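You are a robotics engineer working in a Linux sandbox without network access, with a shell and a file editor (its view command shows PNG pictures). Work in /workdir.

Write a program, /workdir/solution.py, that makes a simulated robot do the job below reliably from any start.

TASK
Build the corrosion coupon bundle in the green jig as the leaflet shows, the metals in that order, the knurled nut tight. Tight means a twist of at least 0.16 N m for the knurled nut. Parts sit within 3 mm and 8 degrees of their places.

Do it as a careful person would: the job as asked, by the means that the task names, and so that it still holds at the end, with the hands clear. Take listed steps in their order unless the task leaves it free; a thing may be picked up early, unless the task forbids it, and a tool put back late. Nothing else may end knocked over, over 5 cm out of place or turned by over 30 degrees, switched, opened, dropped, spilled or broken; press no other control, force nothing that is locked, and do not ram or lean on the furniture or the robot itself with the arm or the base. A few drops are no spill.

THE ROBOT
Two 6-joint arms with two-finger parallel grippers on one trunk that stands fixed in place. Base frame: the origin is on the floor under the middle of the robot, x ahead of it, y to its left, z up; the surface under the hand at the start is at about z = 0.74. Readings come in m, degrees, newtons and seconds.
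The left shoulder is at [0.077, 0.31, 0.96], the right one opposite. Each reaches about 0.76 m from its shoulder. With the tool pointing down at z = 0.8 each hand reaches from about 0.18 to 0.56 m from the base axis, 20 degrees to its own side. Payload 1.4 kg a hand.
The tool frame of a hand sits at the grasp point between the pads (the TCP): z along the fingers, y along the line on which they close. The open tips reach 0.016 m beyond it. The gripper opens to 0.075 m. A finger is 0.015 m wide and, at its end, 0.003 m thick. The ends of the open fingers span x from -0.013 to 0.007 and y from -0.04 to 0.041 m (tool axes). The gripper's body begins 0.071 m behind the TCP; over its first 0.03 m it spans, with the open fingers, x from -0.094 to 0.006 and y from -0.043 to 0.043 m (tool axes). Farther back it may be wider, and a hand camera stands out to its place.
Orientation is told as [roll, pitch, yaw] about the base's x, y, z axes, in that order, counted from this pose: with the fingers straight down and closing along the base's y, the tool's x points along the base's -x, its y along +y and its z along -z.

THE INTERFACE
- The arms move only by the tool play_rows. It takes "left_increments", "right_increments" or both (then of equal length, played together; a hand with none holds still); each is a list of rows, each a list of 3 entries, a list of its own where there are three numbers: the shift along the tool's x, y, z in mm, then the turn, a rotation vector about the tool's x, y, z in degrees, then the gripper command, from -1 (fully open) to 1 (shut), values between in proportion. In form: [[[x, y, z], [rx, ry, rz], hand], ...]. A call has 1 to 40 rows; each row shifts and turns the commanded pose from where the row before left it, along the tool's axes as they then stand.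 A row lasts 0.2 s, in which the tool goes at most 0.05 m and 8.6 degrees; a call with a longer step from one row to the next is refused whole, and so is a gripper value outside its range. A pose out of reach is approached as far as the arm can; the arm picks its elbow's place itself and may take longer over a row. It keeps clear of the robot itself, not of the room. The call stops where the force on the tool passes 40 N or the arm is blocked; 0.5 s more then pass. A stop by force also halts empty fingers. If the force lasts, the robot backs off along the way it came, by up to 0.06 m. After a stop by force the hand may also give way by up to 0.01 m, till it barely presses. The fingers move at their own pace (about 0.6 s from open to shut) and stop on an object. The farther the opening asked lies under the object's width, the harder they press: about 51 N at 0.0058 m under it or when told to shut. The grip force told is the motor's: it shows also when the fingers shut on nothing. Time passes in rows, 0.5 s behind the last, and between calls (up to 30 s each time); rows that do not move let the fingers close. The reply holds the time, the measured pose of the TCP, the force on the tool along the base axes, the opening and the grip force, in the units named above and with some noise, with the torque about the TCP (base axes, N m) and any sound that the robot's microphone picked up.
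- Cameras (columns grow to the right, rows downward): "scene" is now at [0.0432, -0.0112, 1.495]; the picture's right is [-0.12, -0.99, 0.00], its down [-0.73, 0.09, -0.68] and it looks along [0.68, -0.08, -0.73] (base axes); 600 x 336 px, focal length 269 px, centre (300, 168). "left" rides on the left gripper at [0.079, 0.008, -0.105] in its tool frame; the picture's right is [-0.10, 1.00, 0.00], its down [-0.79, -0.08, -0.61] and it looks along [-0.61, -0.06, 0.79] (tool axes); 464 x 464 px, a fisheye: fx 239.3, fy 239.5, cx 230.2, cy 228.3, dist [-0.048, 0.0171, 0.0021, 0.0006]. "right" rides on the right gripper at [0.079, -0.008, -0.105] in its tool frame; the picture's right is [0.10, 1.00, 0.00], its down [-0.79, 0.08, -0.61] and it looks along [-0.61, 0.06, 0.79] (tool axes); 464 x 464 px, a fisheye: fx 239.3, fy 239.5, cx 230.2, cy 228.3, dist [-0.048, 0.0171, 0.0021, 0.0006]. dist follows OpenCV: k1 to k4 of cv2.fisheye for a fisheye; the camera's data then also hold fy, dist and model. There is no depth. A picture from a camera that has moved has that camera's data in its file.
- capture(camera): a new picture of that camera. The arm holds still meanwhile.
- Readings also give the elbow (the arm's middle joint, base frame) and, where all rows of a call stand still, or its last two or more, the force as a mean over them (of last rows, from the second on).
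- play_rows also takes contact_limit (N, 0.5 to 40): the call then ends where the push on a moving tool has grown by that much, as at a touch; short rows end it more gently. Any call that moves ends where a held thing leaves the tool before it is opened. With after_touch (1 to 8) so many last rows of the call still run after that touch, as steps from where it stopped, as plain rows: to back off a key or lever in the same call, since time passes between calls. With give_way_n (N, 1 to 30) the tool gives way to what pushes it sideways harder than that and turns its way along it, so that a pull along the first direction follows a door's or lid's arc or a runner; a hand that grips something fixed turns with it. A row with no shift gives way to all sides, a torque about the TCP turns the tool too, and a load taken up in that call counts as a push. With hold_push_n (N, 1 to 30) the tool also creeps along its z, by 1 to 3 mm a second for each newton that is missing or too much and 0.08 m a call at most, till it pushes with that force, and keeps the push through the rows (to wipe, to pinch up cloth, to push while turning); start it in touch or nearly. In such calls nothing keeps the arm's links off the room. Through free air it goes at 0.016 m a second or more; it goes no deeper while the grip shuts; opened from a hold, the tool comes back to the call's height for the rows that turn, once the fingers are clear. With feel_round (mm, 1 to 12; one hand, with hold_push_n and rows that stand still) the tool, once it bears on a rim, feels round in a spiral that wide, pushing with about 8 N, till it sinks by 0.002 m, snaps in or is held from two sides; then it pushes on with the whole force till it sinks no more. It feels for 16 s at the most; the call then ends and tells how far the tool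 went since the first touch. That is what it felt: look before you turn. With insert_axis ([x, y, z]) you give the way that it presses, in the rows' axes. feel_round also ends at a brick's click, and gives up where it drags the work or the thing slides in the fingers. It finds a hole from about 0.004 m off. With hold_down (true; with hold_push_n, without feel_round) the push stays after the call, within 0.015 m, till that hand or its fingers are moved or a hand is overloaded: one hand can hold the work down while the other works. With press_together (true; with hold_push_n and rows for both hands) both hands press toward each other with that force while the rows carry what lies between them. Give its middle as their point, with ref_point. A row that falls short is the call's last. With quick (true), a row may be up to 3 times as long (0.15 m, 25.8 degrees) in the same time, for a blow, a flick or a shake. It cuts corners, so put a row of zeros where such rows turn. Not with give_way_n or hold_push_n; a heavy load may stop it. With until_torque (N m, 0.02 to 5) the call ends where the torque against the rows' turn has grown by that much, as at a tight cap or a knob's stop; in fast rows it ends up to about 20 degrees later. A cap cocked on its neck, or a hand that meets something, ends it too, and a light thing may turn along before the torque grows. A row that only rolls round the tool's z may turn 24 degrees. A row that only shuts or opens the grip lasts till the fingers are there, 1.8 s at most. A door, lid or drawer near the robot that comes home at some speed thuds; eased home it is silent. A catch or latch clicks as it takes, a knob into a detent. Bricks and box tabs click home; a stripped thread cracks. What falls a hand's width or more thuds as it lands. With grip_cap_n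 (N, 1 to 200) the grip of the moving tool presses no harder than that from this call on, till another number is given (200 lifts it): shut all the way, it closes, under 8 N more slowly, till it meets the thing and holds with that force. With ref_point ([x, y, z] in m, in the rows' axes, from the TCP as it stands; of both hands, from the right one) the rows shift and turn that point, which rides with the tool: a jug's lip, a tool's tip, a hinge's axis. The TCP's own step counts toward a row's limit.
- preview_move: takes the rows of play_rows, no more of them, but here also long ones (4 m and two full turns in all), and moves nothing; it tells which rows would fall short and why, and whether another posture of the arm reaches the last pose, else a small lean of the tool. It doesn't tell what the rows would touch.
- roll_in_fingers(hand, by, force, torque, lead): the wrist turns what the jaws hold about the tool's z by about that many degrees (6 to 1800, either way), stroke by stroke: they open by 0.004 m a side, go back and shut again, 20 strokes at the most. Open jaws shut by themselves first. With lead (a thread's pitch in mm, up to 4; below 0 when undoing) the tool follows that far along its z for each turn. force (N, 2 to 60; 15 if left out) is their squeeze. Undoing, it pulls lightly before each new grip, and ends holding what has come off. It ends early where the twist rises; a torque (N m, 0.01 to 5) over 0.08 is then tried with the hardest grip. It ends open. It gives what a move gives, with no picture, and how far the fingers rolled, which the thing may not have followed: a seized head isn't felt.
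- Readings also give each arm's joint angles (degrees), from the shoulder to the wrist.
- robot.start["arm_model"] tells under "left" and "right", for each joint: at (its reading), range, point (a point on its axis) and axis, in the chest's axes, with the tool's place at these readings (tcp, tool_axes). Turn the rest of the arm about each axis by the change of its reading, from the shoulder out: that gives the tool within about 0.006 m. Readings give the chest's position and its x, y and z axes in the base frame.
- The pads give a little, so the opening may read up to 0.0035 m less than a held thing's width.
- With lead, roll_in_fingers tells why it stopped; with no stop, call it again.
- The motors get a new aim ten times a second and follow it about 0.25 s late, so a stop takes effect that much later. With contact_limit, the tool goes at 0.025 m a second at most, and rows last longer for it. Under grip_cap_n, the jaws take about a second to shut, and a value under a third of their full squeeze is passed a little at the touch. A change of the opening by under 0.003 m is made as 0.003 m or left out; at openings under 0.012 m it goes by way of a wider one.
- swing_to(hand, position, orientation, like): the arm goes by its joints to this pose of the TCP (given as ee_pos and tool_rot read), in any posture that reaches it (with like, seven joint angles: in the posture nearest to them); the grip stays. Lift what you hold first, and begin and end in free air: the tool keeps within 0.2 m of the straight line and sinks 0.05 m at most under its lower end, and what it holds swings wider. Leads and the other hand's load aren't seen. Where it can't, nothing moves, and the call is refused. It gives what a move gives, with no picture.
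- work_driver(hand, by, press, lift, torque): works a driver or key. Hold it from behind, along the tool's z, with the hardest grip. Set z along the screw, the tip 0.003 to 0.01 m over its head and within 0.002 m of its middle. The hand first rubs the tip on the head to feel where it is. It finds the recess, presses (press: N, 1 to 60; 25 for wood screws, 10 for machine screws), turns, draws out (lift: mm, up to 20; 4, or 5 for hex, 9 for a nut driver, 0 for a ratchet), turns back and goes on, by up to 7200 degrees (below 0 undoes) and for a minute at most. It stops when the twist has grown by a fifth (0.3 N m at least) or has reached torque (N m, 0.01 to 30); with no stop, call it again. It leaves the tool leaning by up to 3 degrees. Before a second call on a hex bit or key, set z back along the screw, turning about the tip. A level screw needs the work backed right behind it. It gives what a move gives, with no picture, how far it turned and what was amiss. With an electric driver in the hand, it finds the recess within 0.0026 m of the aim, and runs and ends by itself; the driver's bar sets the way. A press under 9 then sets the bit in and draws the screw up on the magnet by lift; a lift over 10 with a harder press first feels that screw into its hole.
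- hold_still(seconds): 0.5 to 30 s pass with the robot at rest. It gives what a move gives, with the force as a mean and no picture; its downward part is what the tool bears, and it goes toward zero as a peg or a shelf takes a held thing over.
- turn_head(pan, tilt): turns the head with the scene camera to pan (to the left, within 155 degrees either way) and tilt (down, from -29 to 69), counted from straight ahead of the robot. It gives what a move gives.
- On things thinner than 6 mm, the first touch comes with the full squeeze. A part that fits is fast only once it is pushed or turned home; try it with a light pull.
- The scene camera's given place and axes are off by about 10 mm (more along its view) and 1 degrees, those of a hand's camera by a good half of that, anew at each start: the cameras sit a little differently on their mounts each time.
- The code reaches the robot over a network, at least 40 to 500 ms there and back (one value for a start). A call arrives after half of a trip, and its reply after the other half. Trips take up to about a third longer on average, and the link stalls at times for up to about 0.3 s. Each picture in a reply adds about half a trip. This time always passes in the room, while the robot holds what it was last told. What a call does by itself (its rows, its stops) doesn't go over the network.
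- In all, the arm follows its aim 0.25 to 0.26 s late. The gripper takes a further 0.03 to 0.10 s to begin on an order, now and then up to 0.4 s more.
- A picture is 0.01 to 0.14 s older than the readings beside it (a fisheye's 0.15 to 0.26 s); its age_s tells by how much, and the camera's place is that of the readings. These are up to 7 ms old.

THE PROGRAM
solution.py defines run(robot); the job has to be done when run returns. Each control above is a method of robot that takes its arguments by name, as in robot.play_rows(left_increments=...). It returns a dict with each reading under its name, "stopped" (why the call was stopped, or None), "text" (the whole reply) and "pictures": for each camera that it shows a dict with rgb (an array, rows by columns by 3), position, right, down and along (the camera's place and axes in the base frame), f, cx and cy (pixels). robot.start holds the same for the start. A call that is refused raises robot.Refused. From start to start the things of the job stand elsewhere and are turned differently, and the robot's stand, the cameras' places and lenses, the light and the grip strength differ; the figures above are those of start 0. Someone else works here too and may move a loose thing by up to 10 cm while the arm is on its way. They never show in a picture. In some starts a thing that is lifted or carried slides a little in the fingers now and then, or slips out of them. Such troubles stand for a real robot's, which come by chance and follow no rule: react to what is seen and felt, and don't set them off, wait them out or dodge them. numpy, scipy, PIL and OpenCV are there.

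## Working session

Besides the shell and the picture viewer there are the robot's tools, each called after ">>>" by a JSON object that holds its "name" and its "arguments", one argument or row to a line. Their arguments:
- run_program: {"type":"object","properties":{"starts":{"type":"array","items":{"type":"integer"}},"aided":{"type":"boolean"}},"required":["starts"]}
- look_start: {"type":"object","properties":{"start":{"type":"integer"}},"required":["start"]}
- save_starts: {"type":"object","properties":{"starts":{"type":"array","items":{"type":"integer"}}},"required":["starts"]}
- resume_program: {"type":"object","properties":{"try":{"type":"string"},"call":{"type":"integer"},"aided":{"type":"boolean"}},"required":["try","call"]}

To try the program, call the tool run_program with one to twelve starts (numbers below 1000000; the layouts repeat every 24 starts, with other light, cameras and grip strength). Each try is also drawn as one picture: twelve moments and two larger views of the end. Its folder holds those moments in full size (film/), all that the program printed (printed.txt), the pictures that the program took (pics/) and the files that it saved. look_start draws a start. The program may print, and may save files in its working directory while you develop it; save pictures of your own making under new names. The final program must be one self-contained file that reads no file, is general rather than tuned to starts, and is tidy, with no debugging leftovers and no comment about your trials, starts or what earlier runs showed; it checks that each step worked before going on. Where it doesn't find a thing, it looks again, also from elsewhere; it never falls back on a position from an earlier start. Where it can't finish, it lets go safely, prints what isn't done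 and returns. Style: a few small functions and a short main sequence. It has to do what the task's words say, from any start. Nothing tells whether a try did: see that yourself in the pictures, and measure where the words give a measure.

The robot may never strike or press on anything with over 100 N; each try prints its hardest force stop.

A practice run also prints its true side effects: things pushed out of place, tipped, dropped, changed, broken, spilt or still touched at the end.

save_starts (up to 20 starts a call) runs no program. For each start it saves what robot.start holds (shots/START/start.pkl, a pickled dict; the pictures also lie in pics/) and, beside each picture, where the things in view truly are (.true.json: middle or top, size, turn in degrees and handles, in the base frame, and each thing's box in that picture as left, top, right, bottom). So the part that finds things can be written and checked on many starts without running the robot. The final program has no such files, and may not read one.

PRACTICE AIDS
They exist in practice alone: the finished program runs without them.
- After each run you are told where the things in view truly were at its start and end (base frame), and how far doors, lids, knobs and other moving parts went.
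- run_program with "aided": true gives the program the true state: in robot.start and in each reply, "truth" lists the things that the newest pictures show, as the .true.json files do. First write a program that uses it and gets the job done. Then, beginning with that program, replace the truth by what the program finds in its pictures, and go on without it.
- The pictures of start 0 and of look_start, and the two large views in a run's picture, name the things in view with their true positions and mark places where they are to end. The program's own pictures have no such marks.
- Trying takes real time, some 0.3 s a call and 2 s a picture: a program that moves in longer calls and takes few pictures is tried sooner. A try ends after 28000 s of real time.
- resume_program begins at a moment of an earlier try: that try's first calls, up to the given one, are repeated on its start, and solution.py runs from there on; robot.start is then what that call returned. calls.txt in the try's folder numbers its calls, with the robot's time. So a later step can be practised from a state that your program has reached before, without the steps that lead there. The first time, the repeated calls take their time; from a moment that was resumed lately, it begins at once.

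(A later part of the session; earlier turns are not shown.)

```bash
cd /workdir && cat src/p3_arm.py
```

```text
# ---------------------------------------------------------------- the arms

JOINTS = [0, 1, 3, 4, 5, 6]
WIDE = 0.075
CRUISE = 0.15
FRICTION = np.array([0.15, 0.4, 0.6, 0.65, 0.55, 0.6]) * DEG
BACK_OFF = np.array([0.9, 0, 0, 0, 1.6, 2.0]) * DEG
MARGIN = np.array([3, 3, 18, 5, 5, 5]) * DEG
STRAIGHT_ELBOW = 22 * DEG
FINGER = np.array([(7.37, 14.91, -31.4), (7.13, 7.51, -13.27), (6.93, 2.69, 14.34),
                   (6.29, 0.35, 14.58), (-4.85, -0.23, 12.6), (-33.3, 1.1, -18.76)]) * MM


class Chain:
    """The nominal kinematics of one arm; frame takes the base frame to the kit's."""

    def __init__(self, start, side):
        model, chest = start["arm_model"][side], np.array(start["chest position"])
        self.zero = np.radians(model["at"])[JOINTS]
        self.low, self.high = np.radians(model["range"])[JOINTS].T
        self.low[2] = STRAIGHT_ELBOW
        self.points = np.array(model["point"])[JOINTS] + chest
        self.axes = unit(np.array(model["axis"])[JOINTS])
        self.tool = pose(Rotation.from_matrix(np.array(model["tool_axes"]).T).as_matrix(), model["tcp"] + chest)
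        self.frame = pose(None, -TABLE_Z * UP)

    def forward(self, q):
        """The tool's pose and its Jacobian."""
        R, p = self.frame[:3, :3], self.frame[:3, 3]
        axes, points = np.empty((2, 6, 3))
        for k in range(6):
            axes[k], points[k] = R @ self.axes[k], R @ self.points[k] + p
            R = R @ turn(self.axes[k] * (q[k] - self.zero[k]))
            p = points[k] - R @ self.points[k]
        T = pose(R, p) @ self.tool
        return T, np.vstack([np.cross(axes, T[:3, 3] - points).T, axes.T])

    def inverse(self, T, q, margin=MARGIN, turning=0.5):
        """The joints that bring the tool nearest to T, and by how much it then misses."""
        weight = np.repeat([1, turning], 3)
        low, high = self.low + margin, self.high - margin
        q = np.clip(q, low, high)
        for _ in range(40):
            now, J = self.forward(q)
            miss, J = gap(T, now) * weight, J * weight[:, None]
            pull = J.T @ miss
            J[:, ((q >= high) & (pull > 0)) | ((q <= low) & (pull < 0))] = 0
            step = np.linalg.solve(J.T @ J + 2e-5 * np.eye(6), J.T @ miss)
            if np.abs(step).max() < 3e-5:
                break
            q = np.clip(q + step * min(1, 0.4 / np.abs(step).max()), low, high)
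        return q, np.linalg.norm(miss)


class Errors:
    """How far the tool truly is from its reading: a Gaussian process that learns from pictures."""

    def __init__(self):
        self.samples, self.values, self.noises = [], [], []

    @staticmethod
    def features(q, T, J, travel):
        whole = np.eye(6)
        whole[:3, 3:] = np.cross(np.eye(3), T[:3, 3]).T
        steady = np.hstack([J * 2.2 * DEG, whole * [0.015, 0.015, 0.003, 0.003, 0.003, 0.015]])
        smooth = np.hstack([J * 0.5 * DEG, np.diag([1, 1, 1, 3, 3, 3]) * MM])
        return q, travel, steady, smooth, J * 0.2 * DEG

    @staticmethod
    def kernel(these, those):
        a, b = [[np.array(column) for column in zip(*samples)] for samples in (these, those)]
        near = np.exp(-0.5 * ((a[0][:, None] - b[0]) ** 2).sum(2) / 0.8 ** 2)
        lately = np.exp(-np.abs(a[1][:, None] - b[1]) / 2.0)
        steady, smooth, drift = (np.vstack(x) @ np.vstack(y).T for x, y in zip(a[2:], b[2:]))
        return steady + smooth * np.kron(near, np.ones((6, 6))) + drift * np.kron(lately, np.ones((6, 6)))

    def learn(self, sample, value, noise):
        for kept, new in ((self.samples, sample), (self.values, value), (self.noises, noise)):
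            kept.append(new)
            del kept[12:-30]
        self.weights = np.linalg.inv(self.kernel(self.samples, self.samples) + block_diag(*self.noises))
        self.gains = self.weights @ np.concatenate(self.values)

    def mean(self, sample):
        return self.kernel([sample], self.samples) @ self.gains if self.samples else np.zeros(6)

    def spread(self, sample):
        covariance = self.kernel([sample], [sample])
        if self.samples:
            cross = self.kernel([sample], self.samples)
            covariance = covariance - cross @ self.weights @ cross.T
        return np.sqrt(np.abs(np.diag(covariance)))


def finger_outline(opening):
    """The fingers' silhouette as their own camera sees it, in the tool frame."""
    edges = []
    for side in (-1, 1):
        corners = (FINGER + [0, opening / 2, 0]) * [1, side, 1]
        edges += [line(corners[k], corners[k + 1], n, trim)
                  for k, (n, trim) in enumerate([(10, 0.12), (10, 0.12), (3, 0.35), (4, 0.25), (14, 0.1)])]
    return np.vstack(edges)


def finger_corners(opening):
    """Corners of convex pieces that make up the two fingers, in the tool frame."""
    cuts = [(14.6, -5, 2.7), (-13, -28, 7.5), (-31, -46, 15), (-52, -75, 25), (-71, -94, 25)]
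    cuts = np.array([[(7, 0, z), (7, thick, z), (far, 3, z), (far, 0, z)] for z, far, thick in cuts]) * MM
    cuts[..., 1] += opening / 2
    return [np.vstack(cuts[k:k + 2]) * [1, side, 1] for side in (-1, 1) for k in range(4)]


def hand_points(opening):
    """Points on the fingers, the gripper's body and its camera, in the tool frame."""
    blocks = [np.array([(x, y * half, z) for z in zs for x, y in rectangle(*xs, -1, 1)]) * MM
              for xs, half, zs in (((-97, 10), 62, (-69, -110)), ((10, 98), 24, (-95, -135)))]
    points = []
    for corners in finger_corners(opening) + blocks:
        rims = np.vstack(np.linspace(corners.reshape(2, 4, 3), np.roll(corners.reshape(2, 4, 3), 1, 1), 10).swapaxes(1, 2))
        points.append(np.vstack(np.linspace(rims[:, 0], rims[:, 1], 8)))
    return np.vstack(points)


class Arm:
    """One arm with its camera. Poses are true poses of the tool in the kit frame."""

    def __init__(self, robot, side, kit):
        self.robot, self.side, self.kit = robot, side, kit
        self.sign = 1 if side == "left" else -1
        self.chain, self.errors = Chain(robot.start, side), Errors()
        self.q, self.travel = self.chain.zero, 0.0
        self.read(robot.start)
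        self.aim, self.lag = self.q.copy(), None
        self.opening, self.held, self.grip = self.width, None, None
        self.mount = inv(self.reading) @ View(robot.start["pictures"][side]).T
        self.home = np.array([-35, 0, 85, 84, 90, -35]) * DEG

    def read(self, reply):
        self.reply = reply
        axes = Rotation.from_euler("xyz", reply[self.side + "_tool_rot"], degrees=True).as_matrix()
        self.reading = pose(axes @ tool_axes(0, 0), reply[self.side + "_ee_pos"])
        q = np.radians(reply[self.side + "_joint angles"])[JOINTS]
        q = self.chain.inverse(self.chain.frame @ self.reading, q, -MARGIN / 3)[0]
        self.travel += np.abs(q - self.q).max()
        self.q, self.width = q, reply[self.side + "_width"]

    @property
    def push(self):
        """The upward force on the tool, friction included."""
        return self.reply[self.side + "_contact_force"][2]

    def sample(self, q):
        return self.errors.features(q, *self.chain.forward(q), self.travel)

    def pose_at(self, q):
        return nudged(self.chain.forward(q)[0], self.errors.mean(self.sample(q)))

    @property
    def T(self):
        return self.pose_at(self.q)

    def solve(self, T, q=None, margin=MARGIN, turning=0.5):
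        """The joint readings at which the tool is nearest to T, and by how much it then misses."""
        q = self.q if q is None else q
        for _ in range(3):
            q, miss = self.chain.inverse(nudged(T, -self.errors.mean(self.sample(q))), q, margin, turning)
        return q, miss

    def reaches(self, T):
        return self.solve(T, self.home)[1] < 0.5 * MM

    def bearing(self, place):
        """The heading from the shoulder to a place."""
        x, y, _ = place - apply(self.chain.frame, self.chain.points[0])
        return np.arctan2(y, x)

    def over_table(self, x, y, z, yaw, lean):
        """A pose given in the base frame, with y and yaw (degrees) counted to this arm's own side."""
        return self.chain.frame @ pose(tool_axes(self.sign * yaw * DEG, lean * DEG), [x, self.sign * y, TABLE_Z + z])

    def rows(self, aims, step):
        """Rows that lead the command through these joint positions."""
        rows, q, here = [], self.aim, self.chain.forward(self.aim)[0]
        grip = float(np.clip(1 - 2 * self.opening / WIDE, -1, 1))
        for aim in aims:
            ways = np.array([self.chain.forward(q + s * (aim - q))[1] @ (aim - q) for s in (0, 0.5, 1)])
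            n = max(np.linalg.norm(ways[:, :3], axis=1).max() / step, np.linalg.norm(ways[:, 3:], axis=1).max() / (8.3 * DEG))
            for between in np.linspace(q, aim, int(n) + 2)[1:]:
                there = self.chain.forward(between)[0]
                move, here = inv(here) @ there, there
                rows.append((between, [(move[:3, 3] / MM).tolist(), (turn_of(move[:3, :3]) / DEG).tolist(), grip]))
            q = aim
        return rows

    def play(self, aims, step=0.035, rest=0, **options):
        """Command these joint positions in turn; False if the robot broke the move off."""
        aims = [np.clip(aim, self.chain.low + DEG, self.chain.high - DEG) for aim in aims]
        rows = self.rows(aims + (aims or [self.aim])[-1:] * rest, step)
        for first in range(0, len(rows), 40):
            joints, chunk = zip(*rows[first:first + 40])
            self.read(self.robot.play_rows(**{self.side + "_increments": list(chunk)}, **options))
            broken_off = self.reply["stopped"] or "as far as the arm can" in self.reply["text"]
            self.aim = self.q.copy() if broken_off else joints[-1]
            if broken_off: note("BROKEN OFF", self.reply["stopped"] or self.reply["text"][-400:], self.T[:3, 3] / MM, self.q / DEG)  #DEV
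            if self.held and not self.grips(self.held):
                note("LOST", self.held.name, self.width / MM, self.T[:3, 3] / MM)  #DEV
                raise Mislaid(f"the {self.held.name} slipped from the fingers")
            if broken_off:
                return False
        return True

    def grips(self, part):
        return abs(self.width + 1.5 * MM - part.span) < 2.5 * MM

    def set_opening(self, opening, **options):
        self.opening = opening
        self.play([], rest=1, **options)

    def move(self, T, height=CRUISE):
        """Travel to T in free air, with the tool at this height on the way."""
        if not any(self.play(self.way_to(T, height), rest=2) for _ in range(3)):
            raise Trouble(f"the {self.side} arm was stopped on its way")
        self.aim = self.q + np.clip(self.aim - self.q, -1.6 * FRICTION, 1.6 * FRICTION)
        self.lag = None

    def go_home(self):
        if np.abs(self.q - self.home).max() > 5 * DEG:
            self.move(self.pose_at(self.home))

    def way_to(self, T, height):
        here, goal = self.T, self.solve(T, self.solve(T, self.home)[0], turning=0.05)[0]
        raised = [self.solve(shifted(A, UP * s * max(0, height - A[2, 3])), q, turning=0.05)[0]
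                  for A, q in ((here, self.q), (T, goal)) for s in (0.5, 1)]
        way = [raised[0]]
        for q in np.linspace(raised[1], raised[3], 5):
            A = self.pose_at(q)
            way.append(q if A[2, 3] > height - 0.005 else self.solve(shifted(A, UP * (height - A[2, 3])), q, turning=0.05)[0])
        return [q for q in way + [raised[2]] if np.abs(q - self.q).max() > DEG] + [goal]

    def settle(self, T, lift=0.015):
        """Come to T from above, each joint always from the same side, so that its friction lag repeats."""
        q = self.solve(T, margin=MARGIN / 2)[0]
        up = self.solve(shifted(T, UP * lift), q, MARGIN / 2, 0.1)[0] - q
        first = self.lag is None
        if first:
            self.lag = np.where(BACK_OFF > 0, -1, np.clip(up / (2 * DEG), -1, 1)) * FRICTION
        aim = q - self.lag
        self.play([self.aim + up * (self.T[2, 3] < T[2, 3] + lift / 2), aim + up - BACK_OFF, aim + up - BACK_OFF / 2]
                  + list(np.linspace(aim + up, aim, 6)), 0.012, rest=2)
        self.lag += (self.q - self.aim - self.lag) * (0.9 if first else 0.5)

    def shift(self, by, step=0.005, **options):
        """Move the command along a straight line."""
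        T, n = self.T, int(np.linalg.norm(by) / 0.015) + 1
        joints = [self.q]
        for k in range(1, n + 1):
            joints.append(self.solve(shifted(T, np.multiply(by, k / n)), joints[-1], MARGIN / 2)[0])
        return self.play([self.aim + q - self.q for q in joints[1:]], step, **options)

    def touch_down(self, most, free_push):
        """Lower the hand in small steps till something bears it; free_push is what it reads in free air."""
        limit = np.clip(free_push, 1, 3) + 3
        for _ in range(round(most / 0.002)):
            if self.push < limit:
                self.shift(-UP * 0.002, 0.002)
        return self.push >= limit

    def snap(self):
        """A picture from the hand, with the hand itself masked."""
        view = View(self.robot.capture(camera=self.side)["pictures"][self.side])
        view.T = self.mount
        view.bare = view.free.copy()
        for corners in finger_corners(self.width):
            view.hide(corners)
        view.hide(np.array([(x, y, z) for x, z in ((0.009, -0.065), (0.02, -0.15)) for y in (-0.06, 0, 0.06)]))
        view.T = self.T @ self.mount
        keep(self, view)  #DEV
        return view

    def look(self):
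        view = self.snap()
        self.locate(view)
        return view

    def calibrate(self):
        """Find how the camera sits on the hand from pictures of the fingers at two openings."""
        shots = []
        for opening in (0.02, WIDE):
            self.opening = opening
            self.play([], rest=6)
            view = self.snap()
            view.T, view.free = self.mount, view.bare
            shots.append((view, finger_outline(self.width)))
        spread = np.array([4, 4, 4, 7, 7, 7]) * MM
        x = search_pose(view, shots[-1][1], spread)
        x, _, share = fit_edges([(view, lambda x, edges=edges: placed(self.mount @ inv(nudged(self.mount, x)), edges))
                                 for view, edges in shots], spread, x)
        note("mount", round(share, 2), x / MM)  #DEV
        if share > 0.7:
            self.mount = nudged(self.mount, x)
        return share > 0.7

    def locate(self, view):
        """Set the view's pose by the kit's edges and learn the arm's error from it; False if they don't fit."""
        sample = self.sample(self.q)
        T, spread = self.T, self.errors.spread(sample) + np.array([1, 1, 1, 5, 5, 5]) * MM
        outline = self.kit.outline(view.T[:3, 3])
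        if view.shows(view.pixels(outline[:, 0])).sum() < 40:
            return False
        for search in (0, 1, 2):
            view.T = T @ self.mount
            if search or spread[:3].max() > 4 * MM:
                view.T = nudged(view.T, search_pose(view, outline, spread * max(1, search)))
            first = view.T @ inv(self.mount)
            outline = self.kit.outline(view.T[:3, 3])
            x, covariance, share = fit_edges([(view, lambda x: placed(first @ inv(nudged(first, x)), outline))], spread)
            note("locate", search, round(share, 2), gap(nudged(first, x), T) / MM, spread[:3] / MM, np.sqrt(np.diag(covariance))[:3] / MM)  #DEV
            if share > 0.55:
                floor = np.diag(np.array([0.1, 0.1, 0.1, 1, 1, 1]) * MM) ** 2
                self.errors.learn(sample, gap(nudged(first, x), self.chain.forward(self.q)[0]), 4 * covariance + floor)
                break
        view.T = self.T @ self.mount
        keep(self, view, outline)  #DEV
        return share > 0.55
```

```bash
cd /workdir && cat src/p4_parts.py src/p4b_search.py
```

```text
# ---------------------------------------------------------------- the parts
# A part's frame has its origin in the middle of its underside and z along its hole.

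def prism_outline(corners, bottom, top, eye, spacing):
    edges = [loop(corners, top, spacing)]
    for a, b in zip(corners, np.roll(corners, -1, 0)):
        if unit(np.array([b[1] - a[1], a[0] - b[0]])) @ (eye[:2] - a) > 0.3 * np.linalg.norm(eye):
            edges.append(line([*a, bottom], [*b, bottom], int(np.linalg.norm(b - a) / spacing) + 1, 0.15))
    return np.vstack(edges)


class Part:
    """P is where it is. The fingers close across its span, along its y, their tips above its underside and behind its hole."""
    tips, behind = 0.0, 5 * MM

    def __init__(self, place, yaw=0.0, name=None):
        self.P, self.name = upright(place, yaw), name or self.name

    def fit(self, views, P, spread, reaches=(5, 3, 2, 2)):
        """Refine a pose within spread (mm along, mrad about its own axes); also tells how well it then fits."""
        outlines = [self.outline(apply(inv(P), view.T[:3, 3])) for view in views]
        shots = [(view, lambda x, edges=edges: placed(P @ nudged(np.eye(4), x), edges)) for view, edges in zip(views, outlines)]
        x, _, share = fit_edges(shots, np.array(spread) * MM, reaches=reaches, faint=2.5)
        note("fit", self.name, round(share, 2), x / MM)  #DEV
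        if len(views) == 1: keep(None, views[0], shots[0][1](x))  #DEV
        return P @ nudged(np.eye(4), x), share


class Ring(Part):
    def outline(self, eye):
        radius, front = self.span / 2, np.arctan2(eye[1], eye[0])
        ends = UP * self.height, UP * self.collar
        near, far, bore = (*ends, ends[0]) if eye[2] > self.height / 2 else (*ends[::-1], 0 * UP)
        return np.vstack([arc(near, radius, 32), arc(bore, self.hole / 2, 16), arc(far, radius, 12, front, 2.6),
                          flanks(near + (far - near) / 4, far, radius, eye, 3)])

    def rests(self):
        lying = [turn(UP * yaw) @ turn([0, np.pi / 2, 0]) for yaw in np.arange(0, 360, 30) * DEG]
        return [np.eye(3)] + (lying + [turn([np.pi, 0, 0])] if self.collar else lying[:6])

    def hull(self):
        return np.vstack([arc(UP * z, self.span / 2, 16)[:, 0] for z in (0, self.height)])


class Spacer(Ring):
    name, span, hole, height, collar = "spacer", 14 * MM, 6.6 * MM, 8 * MM, 0.0


class Nut(Ring):
    name, span, hole, height, collar, behind = "knurled nut", 26 * MM, 6.1 * MM, 13 * MM, 4 * MM, 7.5 * MM


class Plate(Part):
    span, height, tips = 51 * MM, 3 * MM, -2.5 * MM

    def outline(self, eye):
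        return np.vstack([prism_outline(PLATE, 0, self.height, eye, 2 * MM), arc(UP * self.height, 3.3 * MM, 14)])

    def rests(self):
        slopes = [np.eye(3)] + [turn(heading(a * DEG) * 0.5) for a in (0, 90, 180, 270)]
        return [turn(UP * yaw) @ slope for yaw in np.arange(0, 180, 20) * DEG for slope in slopes]

    def hull(self):
        return np.vstack([np.c_[PLATE, np.full(4, z)] for z in (0, self.height)] + [loop(PLATE, 0, 4 * MM)[:, 0]])


class Rod(Part):
    name, span, height, tips = "tie rod", 6 * MM, 94 * MM, 72 * MM

    def outline(self, eye):
        head = loop(POCKET * 0.955, 12 * MM, 1.2 * MM)
        behind = unit(head[:, 0, :2]) @ unit(eye[:2]) < -0.88
        edges = [head[~behind], flanks(UP * 0.02, UP * 0.09, self.span / 2, eye, 16)]
        if eye[2] < 0.55 * np.linalg.norm(eye):
            front = np.arctan2(eye[1], eye[0])
            edges = [edges[0][::2], edges[1], flanks(UP * 0.002, UP * 0.01, 7 * MM, eye, 4),
                     arc(0 * UP, 7 * MM, 7, front, 2.6), arc(UP * self.height, 2.5 * MM, 4, front, 2.6)]
        return np.vstack(edges)

    def rests(self):
        return [np.eye(3)] + [turn(UP * yaw) @ turn([0, np.pi / 2, 0]) for yaw in np.arange(0, 360, 12) * DEG]

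    def hull(self):
        return np.vstack([arc(UP * z, self.span / 2, 4, np.pi / 4)[:, 0] for z in np.linspace(0, self.height, 20)])


class RodTip(Part):
    """The free end of the rod that stands in the jig; its origin is on the end face."""
    name = "rod tip"

    def outline(self, eye):
        back = np.arctan2(-eye[1], -eye[0])
        return np.vstack([arc([0, 0, 0], 2 * MM, 8, back, 2.4), flanks(-UP * 0.012, -UP * 0.0015, 3 * MM, eye, 8)])


def flattened(view, centre, half, z):
    """The picture laid on the level z, one pixel to the millimetre: colours, where they are known, and the places."""
    steps = np.arange(-half, half + MM / 2, MM)
    places = np.stack(np.broadcast_arrays(centre[0] + steps[:, None], centre[1] + steps, z), -1)
    uv = view.pixels(places)
    return np.log(view.sample(uv) + 10), view.shows(uv), places


def around(image, radius, n=12):
    """The image as seen radius pixels away in each of n directions."""
    moves = [np.float32([[1, 0, x], [0, 1, y]]) for x, y, _ in arc([0, 0, 0], radius, n)[:, 0]]
    return np.array([cv2.warpAffine(image, move, image.shape[::-1], borderMode=cv2.BORDER_REPLICATE) for move in moves])


def bare_table(colours, known):
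    """The wide plain areas of a flattened picture."""
    smooth = cv2.GaussianBlur(colours, (0, 0), 1.0)
    slope = np.hypot(*(np.abs(cv2.Sobel(smooth, cv2.CV_32F, k, 1 - k)).max(2) for k in (0, 1))) / 8
    plain = cv2.erode(((slope < 0.018) & known).astype(np.uint8), np.ones((5, 5)))
    _, labels, stats, _ = cv2.connectedComponentsWithStats(plain, connectivity=4)
    room = cv2.distanceTransform(plain, cv2.DIST_L2, 3)
    return np.isin(labels, [k for k in np.unique(labels[room > 22]) if stats[k, 4] > 3000])


def rings_in(view, ring, kit, centre=None, half=0.28):
    """The spacers, or nuts, that stand on the table in this view."""
    ahead = view.T[:3, 3] + 0.1 * view.T[:3, 2]
    colours, known, places = flattened(view, ahead if centre is None else centre, half, ring.height)
    light = cv2.GaussianBlur(colours.mean(2), (0, 0), 0.8)
    radius = ring.span / 2 / MM
    rim = around(light, (radius + 3.3) / 2)
    hole = np.sort(rim, 0)[1] - light
    if ring is Nut:
        yellow = cv2.GaussianBlur(colours[..., :2].mean(2) - colours[..., 2], (0, 0), 1.5)
        score = np.minimum(2 * hole, 2 * (around(yellow, radius - 4).min(0) - np.sort(around(yellow, radius + 10), 0)[-3]))
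    else:
        score = np.minimum(hole, 4 * (rim.mean(0) - np.median(around(light, radius + 3), 0)))
    table = around(bare_table(colours, known).astype(np.float32), radius + 16, 16).mean(0)
    seen = around(known.astype(np.float32), radius).min(0) > 0.5
    by_the_kit = (np.abs(places[..., 0]) < 0.07) & (np.abs(places[..., 1] - 0.05) < 0.35)
    score[~seen | ((table < 0.2) & ~by_the_kit)] = 0
    peaks = (score == cv2.dilate(score, np.ones((13, 13)))) & (score > 0.12)
    rings = [ring(place * [1, 1, 0]) for place in places[peaks] if not kit.covers(place)]
    rings = [part for part in rings if kit.in_sight(part, view.T[:3, 3])]
    for part in rings:
        part.P, part.share = part.fit([view], part.P, (2, 2, 0.5, 1, 1, 1), (2, 2))
    return [part for part in rings if part.share > 0.62]


# ---------------------------------------------------------------- a part that has gone astray

def changes(view, old):
    """From 0 to 1, how much each pixel differs from an earlier view from about the same place."""
    uv = old.pixels(view.on_level(np.indices(view.free.shape)[::-1].transpose(1, 2, 0), 0.01))
    now, then = (cv2.GaussianBlur(np.log(rgb + 20), (0, 0), 0.8) for rgb in (view.rgb, old.sample(uv)))
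    known = cv2.erode(view.free * old.shows(uv), np.ones((5, 5))) > 0
    then += np.median((now - then)[known], 0)
    excess = np.maximum(now - cv2.dilate(then, None), cv2.erode(then, None) - now).max(2)
    return cv2.dilate(np.clip(excess / 0.06 - 0.5, 0, 1) * known, np.ones((5, 5)))


def changed_places(views, changed, near):
    """Clusters of points over the table that look changed in most of the views; those by near come first."""
    steps = np.arange(-0.3, 0.3, 0.005)
    points = np.stack(np.meshgrid(near[0] + steps, near[1] + steps, np.r_[0.002:0.04:0.006, 0.05:0.1:0.012]), -1).reshape(-1, 3)
    votes, voters = np.zeros((2, len(points)))
    for view, change in zip(views, changed):
        uv = view.pixels(points)
        weight = view.shows(uv) / np.maximum(np.linalg.norm(points - view.T[:3, 3], axis=1) / 0.3, 1) ** 3
        votes, voters = votes + weight * view.sample(uv, change), voters + weight
    score = votes / (voters + 0.4)
    points, score = points[score > 0.45], score[score > 0.45]
    score -= np.linalg.norm(points - near * [1, 1, 0], axis=1) + 2 * points[:, 2]
    while len(points):
        close = np.linalg.norm((points - points[score.argmax()])[:, :2], axis=1) < 0.03
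        yield points[close][np.argsort(-score[close])[:150]]
        points, score = points[~close], score[~close]


def likely_poses(views, maps, part, cluster):
    """The few poses of a part, with its middle in a cluster of points, that suit the edge maps best."""
    def improved(P, level, nudges):
        middle = apply(P, UP * part.height / 2)
        score = sum(on_edges(view, edges[level], placed(P, part.outline(apply(inv(P), view.T[:3, 3]))[::2]), middle, nudges)
                    for view, edges in zip(views, maps))
        x = nudges[score.argmax()]
        P = nudged(shifted(P, -middle), np.zeros(6))
        return score.max(), pose(turn(x[3:]), middle + x[:3]) @ P

    random, spread = np.random.default_rng(0), np.array([4, 4, 4, 150, 150, 150]) * MM
    poses, centre = [], cluster.mean(0)
    for R in part.rests():
        nudges = random.normal(size=(250, 6)) * spread * 0.7
        nudges[:, :3] += cluster[random.integers(len(cluster), size=250)] - centre
        poses.append(improved(pose(R, centre - R @ UP * part.height / 2), 0, nudges))
    for level, width, kept in ((0, 1, 10), (0, 0.7, 7), (1, 0.5, 5), (1, 0.35, 4), (1, 0.25, 3), (1, 0.15, 3)):
        poses = sorted(poses, key=lambda scored: -scored[0])[:kept]
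        poses = [improved(P, level, random.normal(size=(200, 6)) * spread * width * random.random((200, 1)) * 1.6) for _, P in poses]
    return poses


def stray_pose(pairs, kit, part):
    """Where a part lies that was last known at part.P, from pairs of a new and an old view; None if it isn't seen."""
    views, changed = [view for view, _ in pairs], [changes(*pair) for pair in pairs]
    maps = [[edge_maps(view, blur, change) for blur in (2.5, 1.0)] for view, change in zip(views, changed)]
    taken = [apply(other.P, UP * other.height / 2) for other in kit.loose + kit.built if type(other) is type(part)]
    found = []
    for cluster, _ in zip(changed_places(views, changed, part.P[:3, 3]), range(8)):
        centre = cluster.mean(0)
        seeing = [k for k, view in enumerate(views) if view.shows(view.pixels(centre))]
        seeing = sorted(seeing, key=lambda k: np.linalg.norm(views[k].T[:3, 3] - centre))[:4]
        for score, P in likely_poses([views[k] for k in seeing], [maps[k] for k in seeing], part, cluster):
            P, share = part.fit([views[k] for k in seeing], P, (2, 2, 2, 80, 80, 80), (3, 2, 2))
            found.append((score / (len(seeing) + 0.3), share, len(seeing), P))
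    return sorted(found, key=lambda f: -f[0] * f[1])
```

```bash
cd /workdir && cat src/p5_task.py
```

```text
# ---------------------------------------------------------------- finding things

ORDER = ["copper", "lead", "brass", "iron", "aluminium"]
LOOKOUTS = [(0.43, 0.11, 0.17, -15, 0), (0.55, 0.10, 0.17, -15, 27), (0.57, 0.36, 0.17, 5, 25), (0.43, 0.42, 0.17, 10, 0)]
MORE_LOOKOUTS = [(0.33, 0.22, 0.16, -10, 0), (0.53, 0.02, 0.17, -45, 33), (0.63, 0.22, 0.16, 0, 42), (0.50, 0.26, 0.16, -30, 15),
                 (0.60, 0.48, 0.16, 25, 40), (0.36, 0.56, 0.16, 45, 10)]


def find_kit(robot, arms, kit):
    """Find the jig and racks with the head camera and make theirs the frame of both arms."""
    picture = robot.start["pictures"]["scene"]
    for pan in (0, -25, 25, None):
        view = View(picture)
        view.T[2, 3] -= TABLE_Z
        found = kit_in_scene(view, kit)
        if found is not None:
            for arm in arms:
                arm.chain.frame = inv(found) @ arm.chain.frame
            return
        if pan is not None:
            robot.turn_head(pan=pan, tilt=55)
            picture = robot.capture(camera="scene")["pictures"]["scene"]
    raise Trouble("the jig was not found")


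def use(arm, arms):
    """Send the other arm home, out of this one's way."""
    for other in arms:
        if other is not arm:
            other.go_home()
    return arm


def take_stock(view, kit):
    """Add the spacers and the nut in this view to the known loose parts."""
    for part in rings_in(view, Spacer, kit) + rings_in(view, Nut, kit):
        if all(np.linalg.norm((part.P - known.P)[:2, 3]) > 12 * MM for known in kit.loose):
            note("stock", part.name, part.P[:3, 3] / MM)  #DEV
            kit.loose.append(part)


def survey(arms, kit, lookouts):
    """Look the table over from these places with either hand, and yield the views."""
    for arm in arms:
        for lookout in lookouts:
            use(arm, arms).move(arm.over_table(*lookout))
            view = arm.look()
            take_stock(view, kit)
            yield view


def name_coupons(views):
    """Tell the metals on the pegs apart by their colours against the white rack."""
    colours = []
    for peg in COUPON_PEGS:
        metal = peg + np.array([(x, y, 3) for x in (-18, -10, 10, 18) for y in (-7, 0, 7)]) * MM
        rack = peg + np.array([(x, y, -10) for x in (-15, 0, 15) for y in (-29, 29)]) * MM
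        colours.append(np.median([np.subtract(*(np.median(np.log(view.sample(view.pixels(spots)) + 10), 0) for spots in (metal, rack)))
                                  for view in views if view.shows(view.pixels(metal)).all()], 0))
    red, green, blue = np.transpose(colours)
    note("colours", (red - green) * 100, (green - blue) * 100, green * 100)  #DEV
    left, coupons = list(range(5)), {}
    for name, mark in (("copper", red - green), ("brass", green - blue), ("iron", -green), ("lead", -green), ("aluminium", green)):
        best = max(left, key=lambda k: mark[k])
        left.remove(best)
        coupons[name] = Plate(COUPON_PEGS[best], np.pi / 2, name + " coupon")
    return coupons


def find_again(arm, kit, part):
    """Look at a part from close by and bring its pose up to date."""
    view, guesses = arm.look(), [part.P]
    if isinstance(part, Ring):
        guesses += [ring.P for ring in rings_in(view, type(part), kit, part.P[:3, 3], 0.1)
                    if np.linalg.norm((ring.P - part.P)[:2, 3]) < 15 * MM]
    spread = (2, 2, 1.5, 1, 1, 1) if isinstance(part, Ring) else (1.5, 1.5, 0.3, 3, 3, 40)
    P, share = max((part.fit([view], guess, spread) for guess in guesses), key=lambda fit: fit[1])
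    if share < 0.45:
        note("GONE", part.name, part.P[:3, 3] / MM, share)  #DEV
        raise Mislaid(f"the {part.name} has gone")
    if not isinstance(part, Rod):
        part.P = P


# ---------------------------------------------------------------- planning a grasp

TIP = np.array([6.5, 0, 14.6]) * MM
FINGER_ROOM = 5 * MM
STEEPEST = 33 * DEG


def grasp(part, place, yaw, lean):
    """The tool's pose for holding a part that is at this place."""
    R = tool_axes(yaw, lean)
    tips = max(part.tips, -place[2]) if part.tips else 0
    behind = part.behind - (0 if tips else lean / (10 * DEG) * MM)
    return pose(R, place + UP * tips - heading(yaw) * behind - R @ TIP)


def mouth(part):
    """Where a part's origin is as it begins to enter the pocket or to go over the rod."""
    return UP * (JIG_TOP if isinstance(part, Rod) else ROD_TOP)


def room(kit, part, T):
    """How far the opened hand at T stays from everything but this part."""
    points = apply(T, hand_points(part.span + 2 * FINGER_ROOM))
    behind = points[np.linalg.norm(points - T[:3, 3], axis=1) > 0.05]
    return min(kit.clearance(points, [part]), behind[:, 2].min() + 4 * MM)


def best_grasp(arm, kit, part, place, yaws, lean, over=0.0):
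    """Of these headings the one that suits the arm best, with its cost; the cost is infinite if none does."""
    best = (np.inf, None)
    offs = sorted((abs(wrap(yaw - arm.bearing(place))), wrap(yaw)) for yaw in yaws)
    for off, yaw in offs:
        cost = 0.08 * off / DEG
        T = grasp(part, place, yaw, lean)
        if cost < best[0] and off < 115 * DEG and arm.reaches(shifted(T, UP * over)):
            free = room(kit, part, T)
            cost += 0 if over or kit.in_sight(part, apply(shifted(T, UP * 0.012), arm.mount[:3, 3])) else 100
            best = min(best, (cost + 5 * max(0, 6 - free / MM) + (np.inf if free < 0 else 0), yaw), key=lambda b: b[0])
    return best


def headings(part):
    return yaw_of(part.P) + np.array([0, np.pi]) if isinstance(part, Plate) else np.arange(-180, 180, 15) * DEG


def plan_to_jig(arms, kit, part):
    """The best way for one arm to take a part and hold it over the jig: cost, arm, lean and the two headings."""
    best = (np.inf,)
    for lean in np.arange(6 * DEG, STEEPEST + 0.01, 3 * DEG):
        for arm in arms:
            if lean / DEG > best[0]:
                continue
            cost, yaw = best_grasp(arm, kit, part, part.P[:3, 3], headings(part), lean)
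            if cost < np.inf:
                yaws = {Plate: [0], Rod: yaw - yaw_of(part.P) + np.arange(6) * np.pi / 3}.get(type(part), headings(part))
                more, end_yaw = best_grasp(arm, kit, part, mouth(part) + UP * 0.003, yaws, lean, 0.015)
                best = min(best, (lean / DEG + cost + more, arm, lean, yaw, end_yaw), key=lambda b: b[0])
    return best


def plan_to_middle(arms, kit, part):
    """The best way to take up a part that cannot go straight to the jig: cost, arm, lean and heading."""
    best = (np.inf,)
    for lean in np.arange(6 * DEG, 53 * DEG, 3 * DEG):
        for arm in arms:
            if lean / DEG < best[0]:
                cost, yaw = best_grasp(arm, kit, part, part.P[:3, 3], headings(part), lean)
                best = min(best, (lean / DEG + cost, arm, lean, yaw), key=lambda b: b[0])
    return best


def free_middle(arm, kit):
    """A free place of the table that both arms reach."""
    grid = [apply(arm.chain.frame, [x, y, TABLE_Z]) * [1, 1, 0] for x in (0.36, 0.33, 0.39) for y in np.arange(-0.12, 0.13, 0.03)]
    return max(grid, key=lambda p: min(kit.clearance(p + [[0, 0, 0.005], [-0.06, 0, 0.03]]), 0.06) - 0.1 * np.linalg.norm(p - grid[4]))


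# ---------------------------------------------------------------- handling

def pick_up(arm, kit, part, yaw, lean):
    def target():
        along = yaw - wrap(yaw - yaw_of(part.P), np.pi) if isinstance(part, Plate) else yaw
        return grasp(part, part.P[:3, 3], along, lean)

    arm.opening = part.span + 2 * FINGER_ROOM
    arm.move(shifted(target(), UP * 0.05))
    find_again(arm, kit, part)
    over = UP * (min(part.height - part.tips, 0.013) + 0.003)
    for _ in range(4):
        arm.settle(shifted(target(), over))
        find_again(arm, kit, part)
        note("hover", gap(arm.T, shifted(target(), over)) / MM)  #DEV
        if np.linalg.norm((arm.T - target())[:2, 3]) < 2 * MM:
            break
    free_push, on_table = arm.push, part.P[2, 3] < 8 * MM and not isinstance(part, Rod)
    arm.shift(target()[:3, 3] - arm.T[:3, 3], 0.003)
    if on_table:
        arm.touch_down(0.012, free_push)
    arm.set_opening(0)
    note("gripped", round(arm.width / MM, 1), arm.push, apply(arm.T, TIP) / MM, part.P[:3, 3] / MM, round(lean / DEG))  #DEV
    if not arm.grips(part):
        arm.set_opening(part.span + 2 * FINGER_ROOM)
        arm.shift(UP * 0.04)
        raise Mislaid(f"the fingers missed the {part.name}")
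    view = arm.look()
    P = upright(part.P[:3, 3], yaw if isinstance(part, Ring) else yaw_of(part.P))
    P[2, 3] = apply(arm.T, TIP)[2] - 0.9 * MM if on_table else P[2, 3] + 0.4 * MM
    arm.held, arm.grip = part, inv(arm.T) @ P
    arm.grip[1, 3] = 0
    check_hold(arm, view, 0.1 if isinstance(part, Rod) else 1)
    kit.loose.remove(part)
    kit.pegs = [peg for peg in kit.pegs if np.linalg.norm(peg - part.P[:3, 3]) > 0.01]
    arm.shift(UP * 0.025)


def check_hold(arm, view, play=1.0):
    """Measure how the held part lies in the fingers; returns its pose."""
    across = 1.5 if isinstance(arm.held, Rod) else 0.1
    P, share = arm.held.fit([view], arm.T @ arm.grip, np.array([1.5, across, 0.1, 10, 10, 20]) * play)
    arm.grip = inv(arm.T) @ P
    note("hold", round(share, 2), arm.grip[:3, 3] / MM, truth_of(arm, P))  #DEV
    return P


def let_go(arm, spare=FINGER_ROOM):
    part, arm.held = arm.held, None
    part.P = arm.T @ arm.grip
    arm.set_opening(part.span + 2 * spare)


def put_down(arm, kit):
    """Lay the held part on the table, to be taken up again with the fingers heading straight ahead."""
    part = arm.held
    T = grasp(part, free_middle(arm, kit), 0.0, np.arccos(-arm.grip[2, 2]))
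    arm.move(shifted(T, UP * 0.03))
    arm.look()
    arm.settle(shifted(T, UP * 0.006))
    arm.touch_down(0.02, arm.push)
    let_go(arm)
    part.P = upright(part.P[:3, 3] * [1, 1, 0], yaw_of(part.P))
    kit.loose.append(part)
    arm.shift(UP * 0.025)


def enter(arm, yaw):
    """Bring the held part some way into the pocket or onto the rod."""
    part, aim = arm.held, mouth(arm.held)
    turned = yaw + yaw_of(arm.T @ arm.grip) - yaw_of(arm.T @ pose(tool_axes(0, 0)))
    if not isinstance(part, Ring):
        turned -= wrap(turned, np.pi / 3 if isinstance(part, Rod) else np.pi)

    def hand_for(place):
        return upright(place, turned) @ inv(arm.grip)

    for attempt in range(9):
        if attempt % 3 == 0:
            arm.move(hand_for(mouth(part) + UP * 0.022), 0 if attempt else CRUISE + max(0, part.tips - 0.02))
            view = arm.look()
            check_hold(arm, view)
            if not isinstance(part, Rod):
                P, share = RodTip(aim).fit([view], upright(mouth(part)), (1.5, 1.5, 0.1, 10, 10, 1), (4, 2, 2))
                aim = P[:3, 3] if share > 0.68 else mouth(part)
        for rise in (0.0045 if attempt % 3 else 0.007, 0.0045, 0.0055):
            arm.settle(hand_for(aim + UP * rise))
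            P = check_hold(arm, arm.look())
            note("over", (P[:3, 3] - aim) / MM, turn_of(P[:3, :3] @ turn(-UP * turned)) / MM)  #DEV
            if np.linalg.norm(P[:2, 3] - aim[:2]) < 1.2 * MM and P[2, 3] < aim[2] + 6.5 * MM:
                break
        free_push = arm.push
        arm.shift(aim - UP * 0.002 - P[:3, 3], 0.002)
        for _ in range(6):
            off = (arm.T @ arm.grip)[:3, 3] - aim
            if off[2] < -5.5 * MM or np.hypot(*off[:2]) > 3.2 * MM or arm.touch_down(0.002, free_push):
                break
        P = arm.T @ arm.grip
        note("entered", attempt, (P[:3, 3] - aim) / MM, arm.push)  #DEV
        if aim[2] - P[2, 3] > 4 * MM:
            return
        view = arm.look()
        P = arm.T @ arm.grip
        arm.grip = inv(arm.T) @ shifted(P, UP * 0.6 * (aim[2] - 0.6 * MM - P[2, 3]))
        P = check_hold(arm, view)
        note("BLOCKED", (P[:3, 3] - aim) / MM)  #DEV
    raise Trouble(f"the {part.name} would not go in")


def seat_of(part, kit):
    return {Rod: POCKET_FLOOR, Nut: THREAD_START}.get(type(part), JIG_TOP + sum(below.height for below in kit.built[1:]))


def build_in(arm, kit, yaw):
    """Put the held part in its place in the bundle."""
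    part, seat = arm.held, seat_of(arm.held, kit)
    enter(arm, yaw)
    T, down = arm.T, (arm.T @ arm.grip)[2, 3] - seat - 2 * MM
    fingers = apply(T, hand_points(part.span + 6 * MM))
    down = min([drop for drop in np.arange(0, down, 0.002) if kit.clearance(fingers - UP * drop, kit.built[:1]) < 2 * MM] + [down])
    if down > MM:
        arm.shift(-UP * down, 0.004, contact_limit=8)
    note("lowered", (arm.T @ arm.grip)[:3, 3] / MM, round((T[2, 3] - down - arm.T[2, 3]) / MM, 1), round(seat / MM), arm.push)  #DEV
    let_go(arm, 3 * MM)
    arm.shift(UP * (ROD_TOP + 0.014 - apply(arm.T, TIP)[2]), 0.012, rest=2)
    view = arm.look()
    part.P, share = part.fit([view], upright(UP * seat, yaw_of(part.P)), (1, 1, 0.3, 5, 5, 50))
    note("SEATED", part.name, round(share, 2), truth_of(arm, part.P))  #DEV
    kit.built.append(part)


def candidates(arms, kit, wanted):
    """The loose parts that will do; if none is known, the table is searched."""
    def known():
        return [part for part in kit.loose if wanted in (part, type(part))]

    views = survey(arms, kit, LOOKOUTS), survey(arms, kit, MORE_LOOKOUTS)
    if not (known() or any(known() for round_ in views for _ in round_)):
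        raise Trouble(f"no {wanted.name} was found")
    return known()


def fit_part(arms, kit, wanted):
    """Build in the wanted part, or of the wanted kind the one that is easiest to bring to the jig."""
    for _ in range(8):
        plans = [(plan_to_jig(arms, kit, part), part) for part in candidates(arms, kit, wanted)]
        if min(plan[0] for plan, _ in plans) == np.inf:
            plans = [(plan_to_middle(arms, kit, part), part) for _, part in plans]
        plan, part = min(plans, key=lambda plan: plan[0][0])
        if plan[0] == np.inf:
            raise Trouble(f"the {part.name} is out of reach")
        cost, arm, lean, yaw, *end_yaw = plan
        note("PLAN" if end_yaw else "FERRY", part.name, part.P[:3, 3] / MM, arm.side, round(cost), np.degrees([lean, yaw, *end_yaw]))  #DEV
        try:
            pick_up(use(arm, arms), kit, part, yaw, lean)
            if end_yaw:
                return build_in(arm, kit, *end_yaw)
            put_down(arm, kit)
        except Mislaid:
            arm.held, arm.opening = None, part.span + 2 * FINGER_ROOM
            kit.loose = [other for other in kit.loose if other is not part]
            arm.shift(UP * max(0.01, 0.12 - arm.T[2, 3]), 0.02, rest=2)
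            take_stock(arm.look(), kit)
    raise Trouble(f"the {wanted.name} could not be brought to the jig")
```

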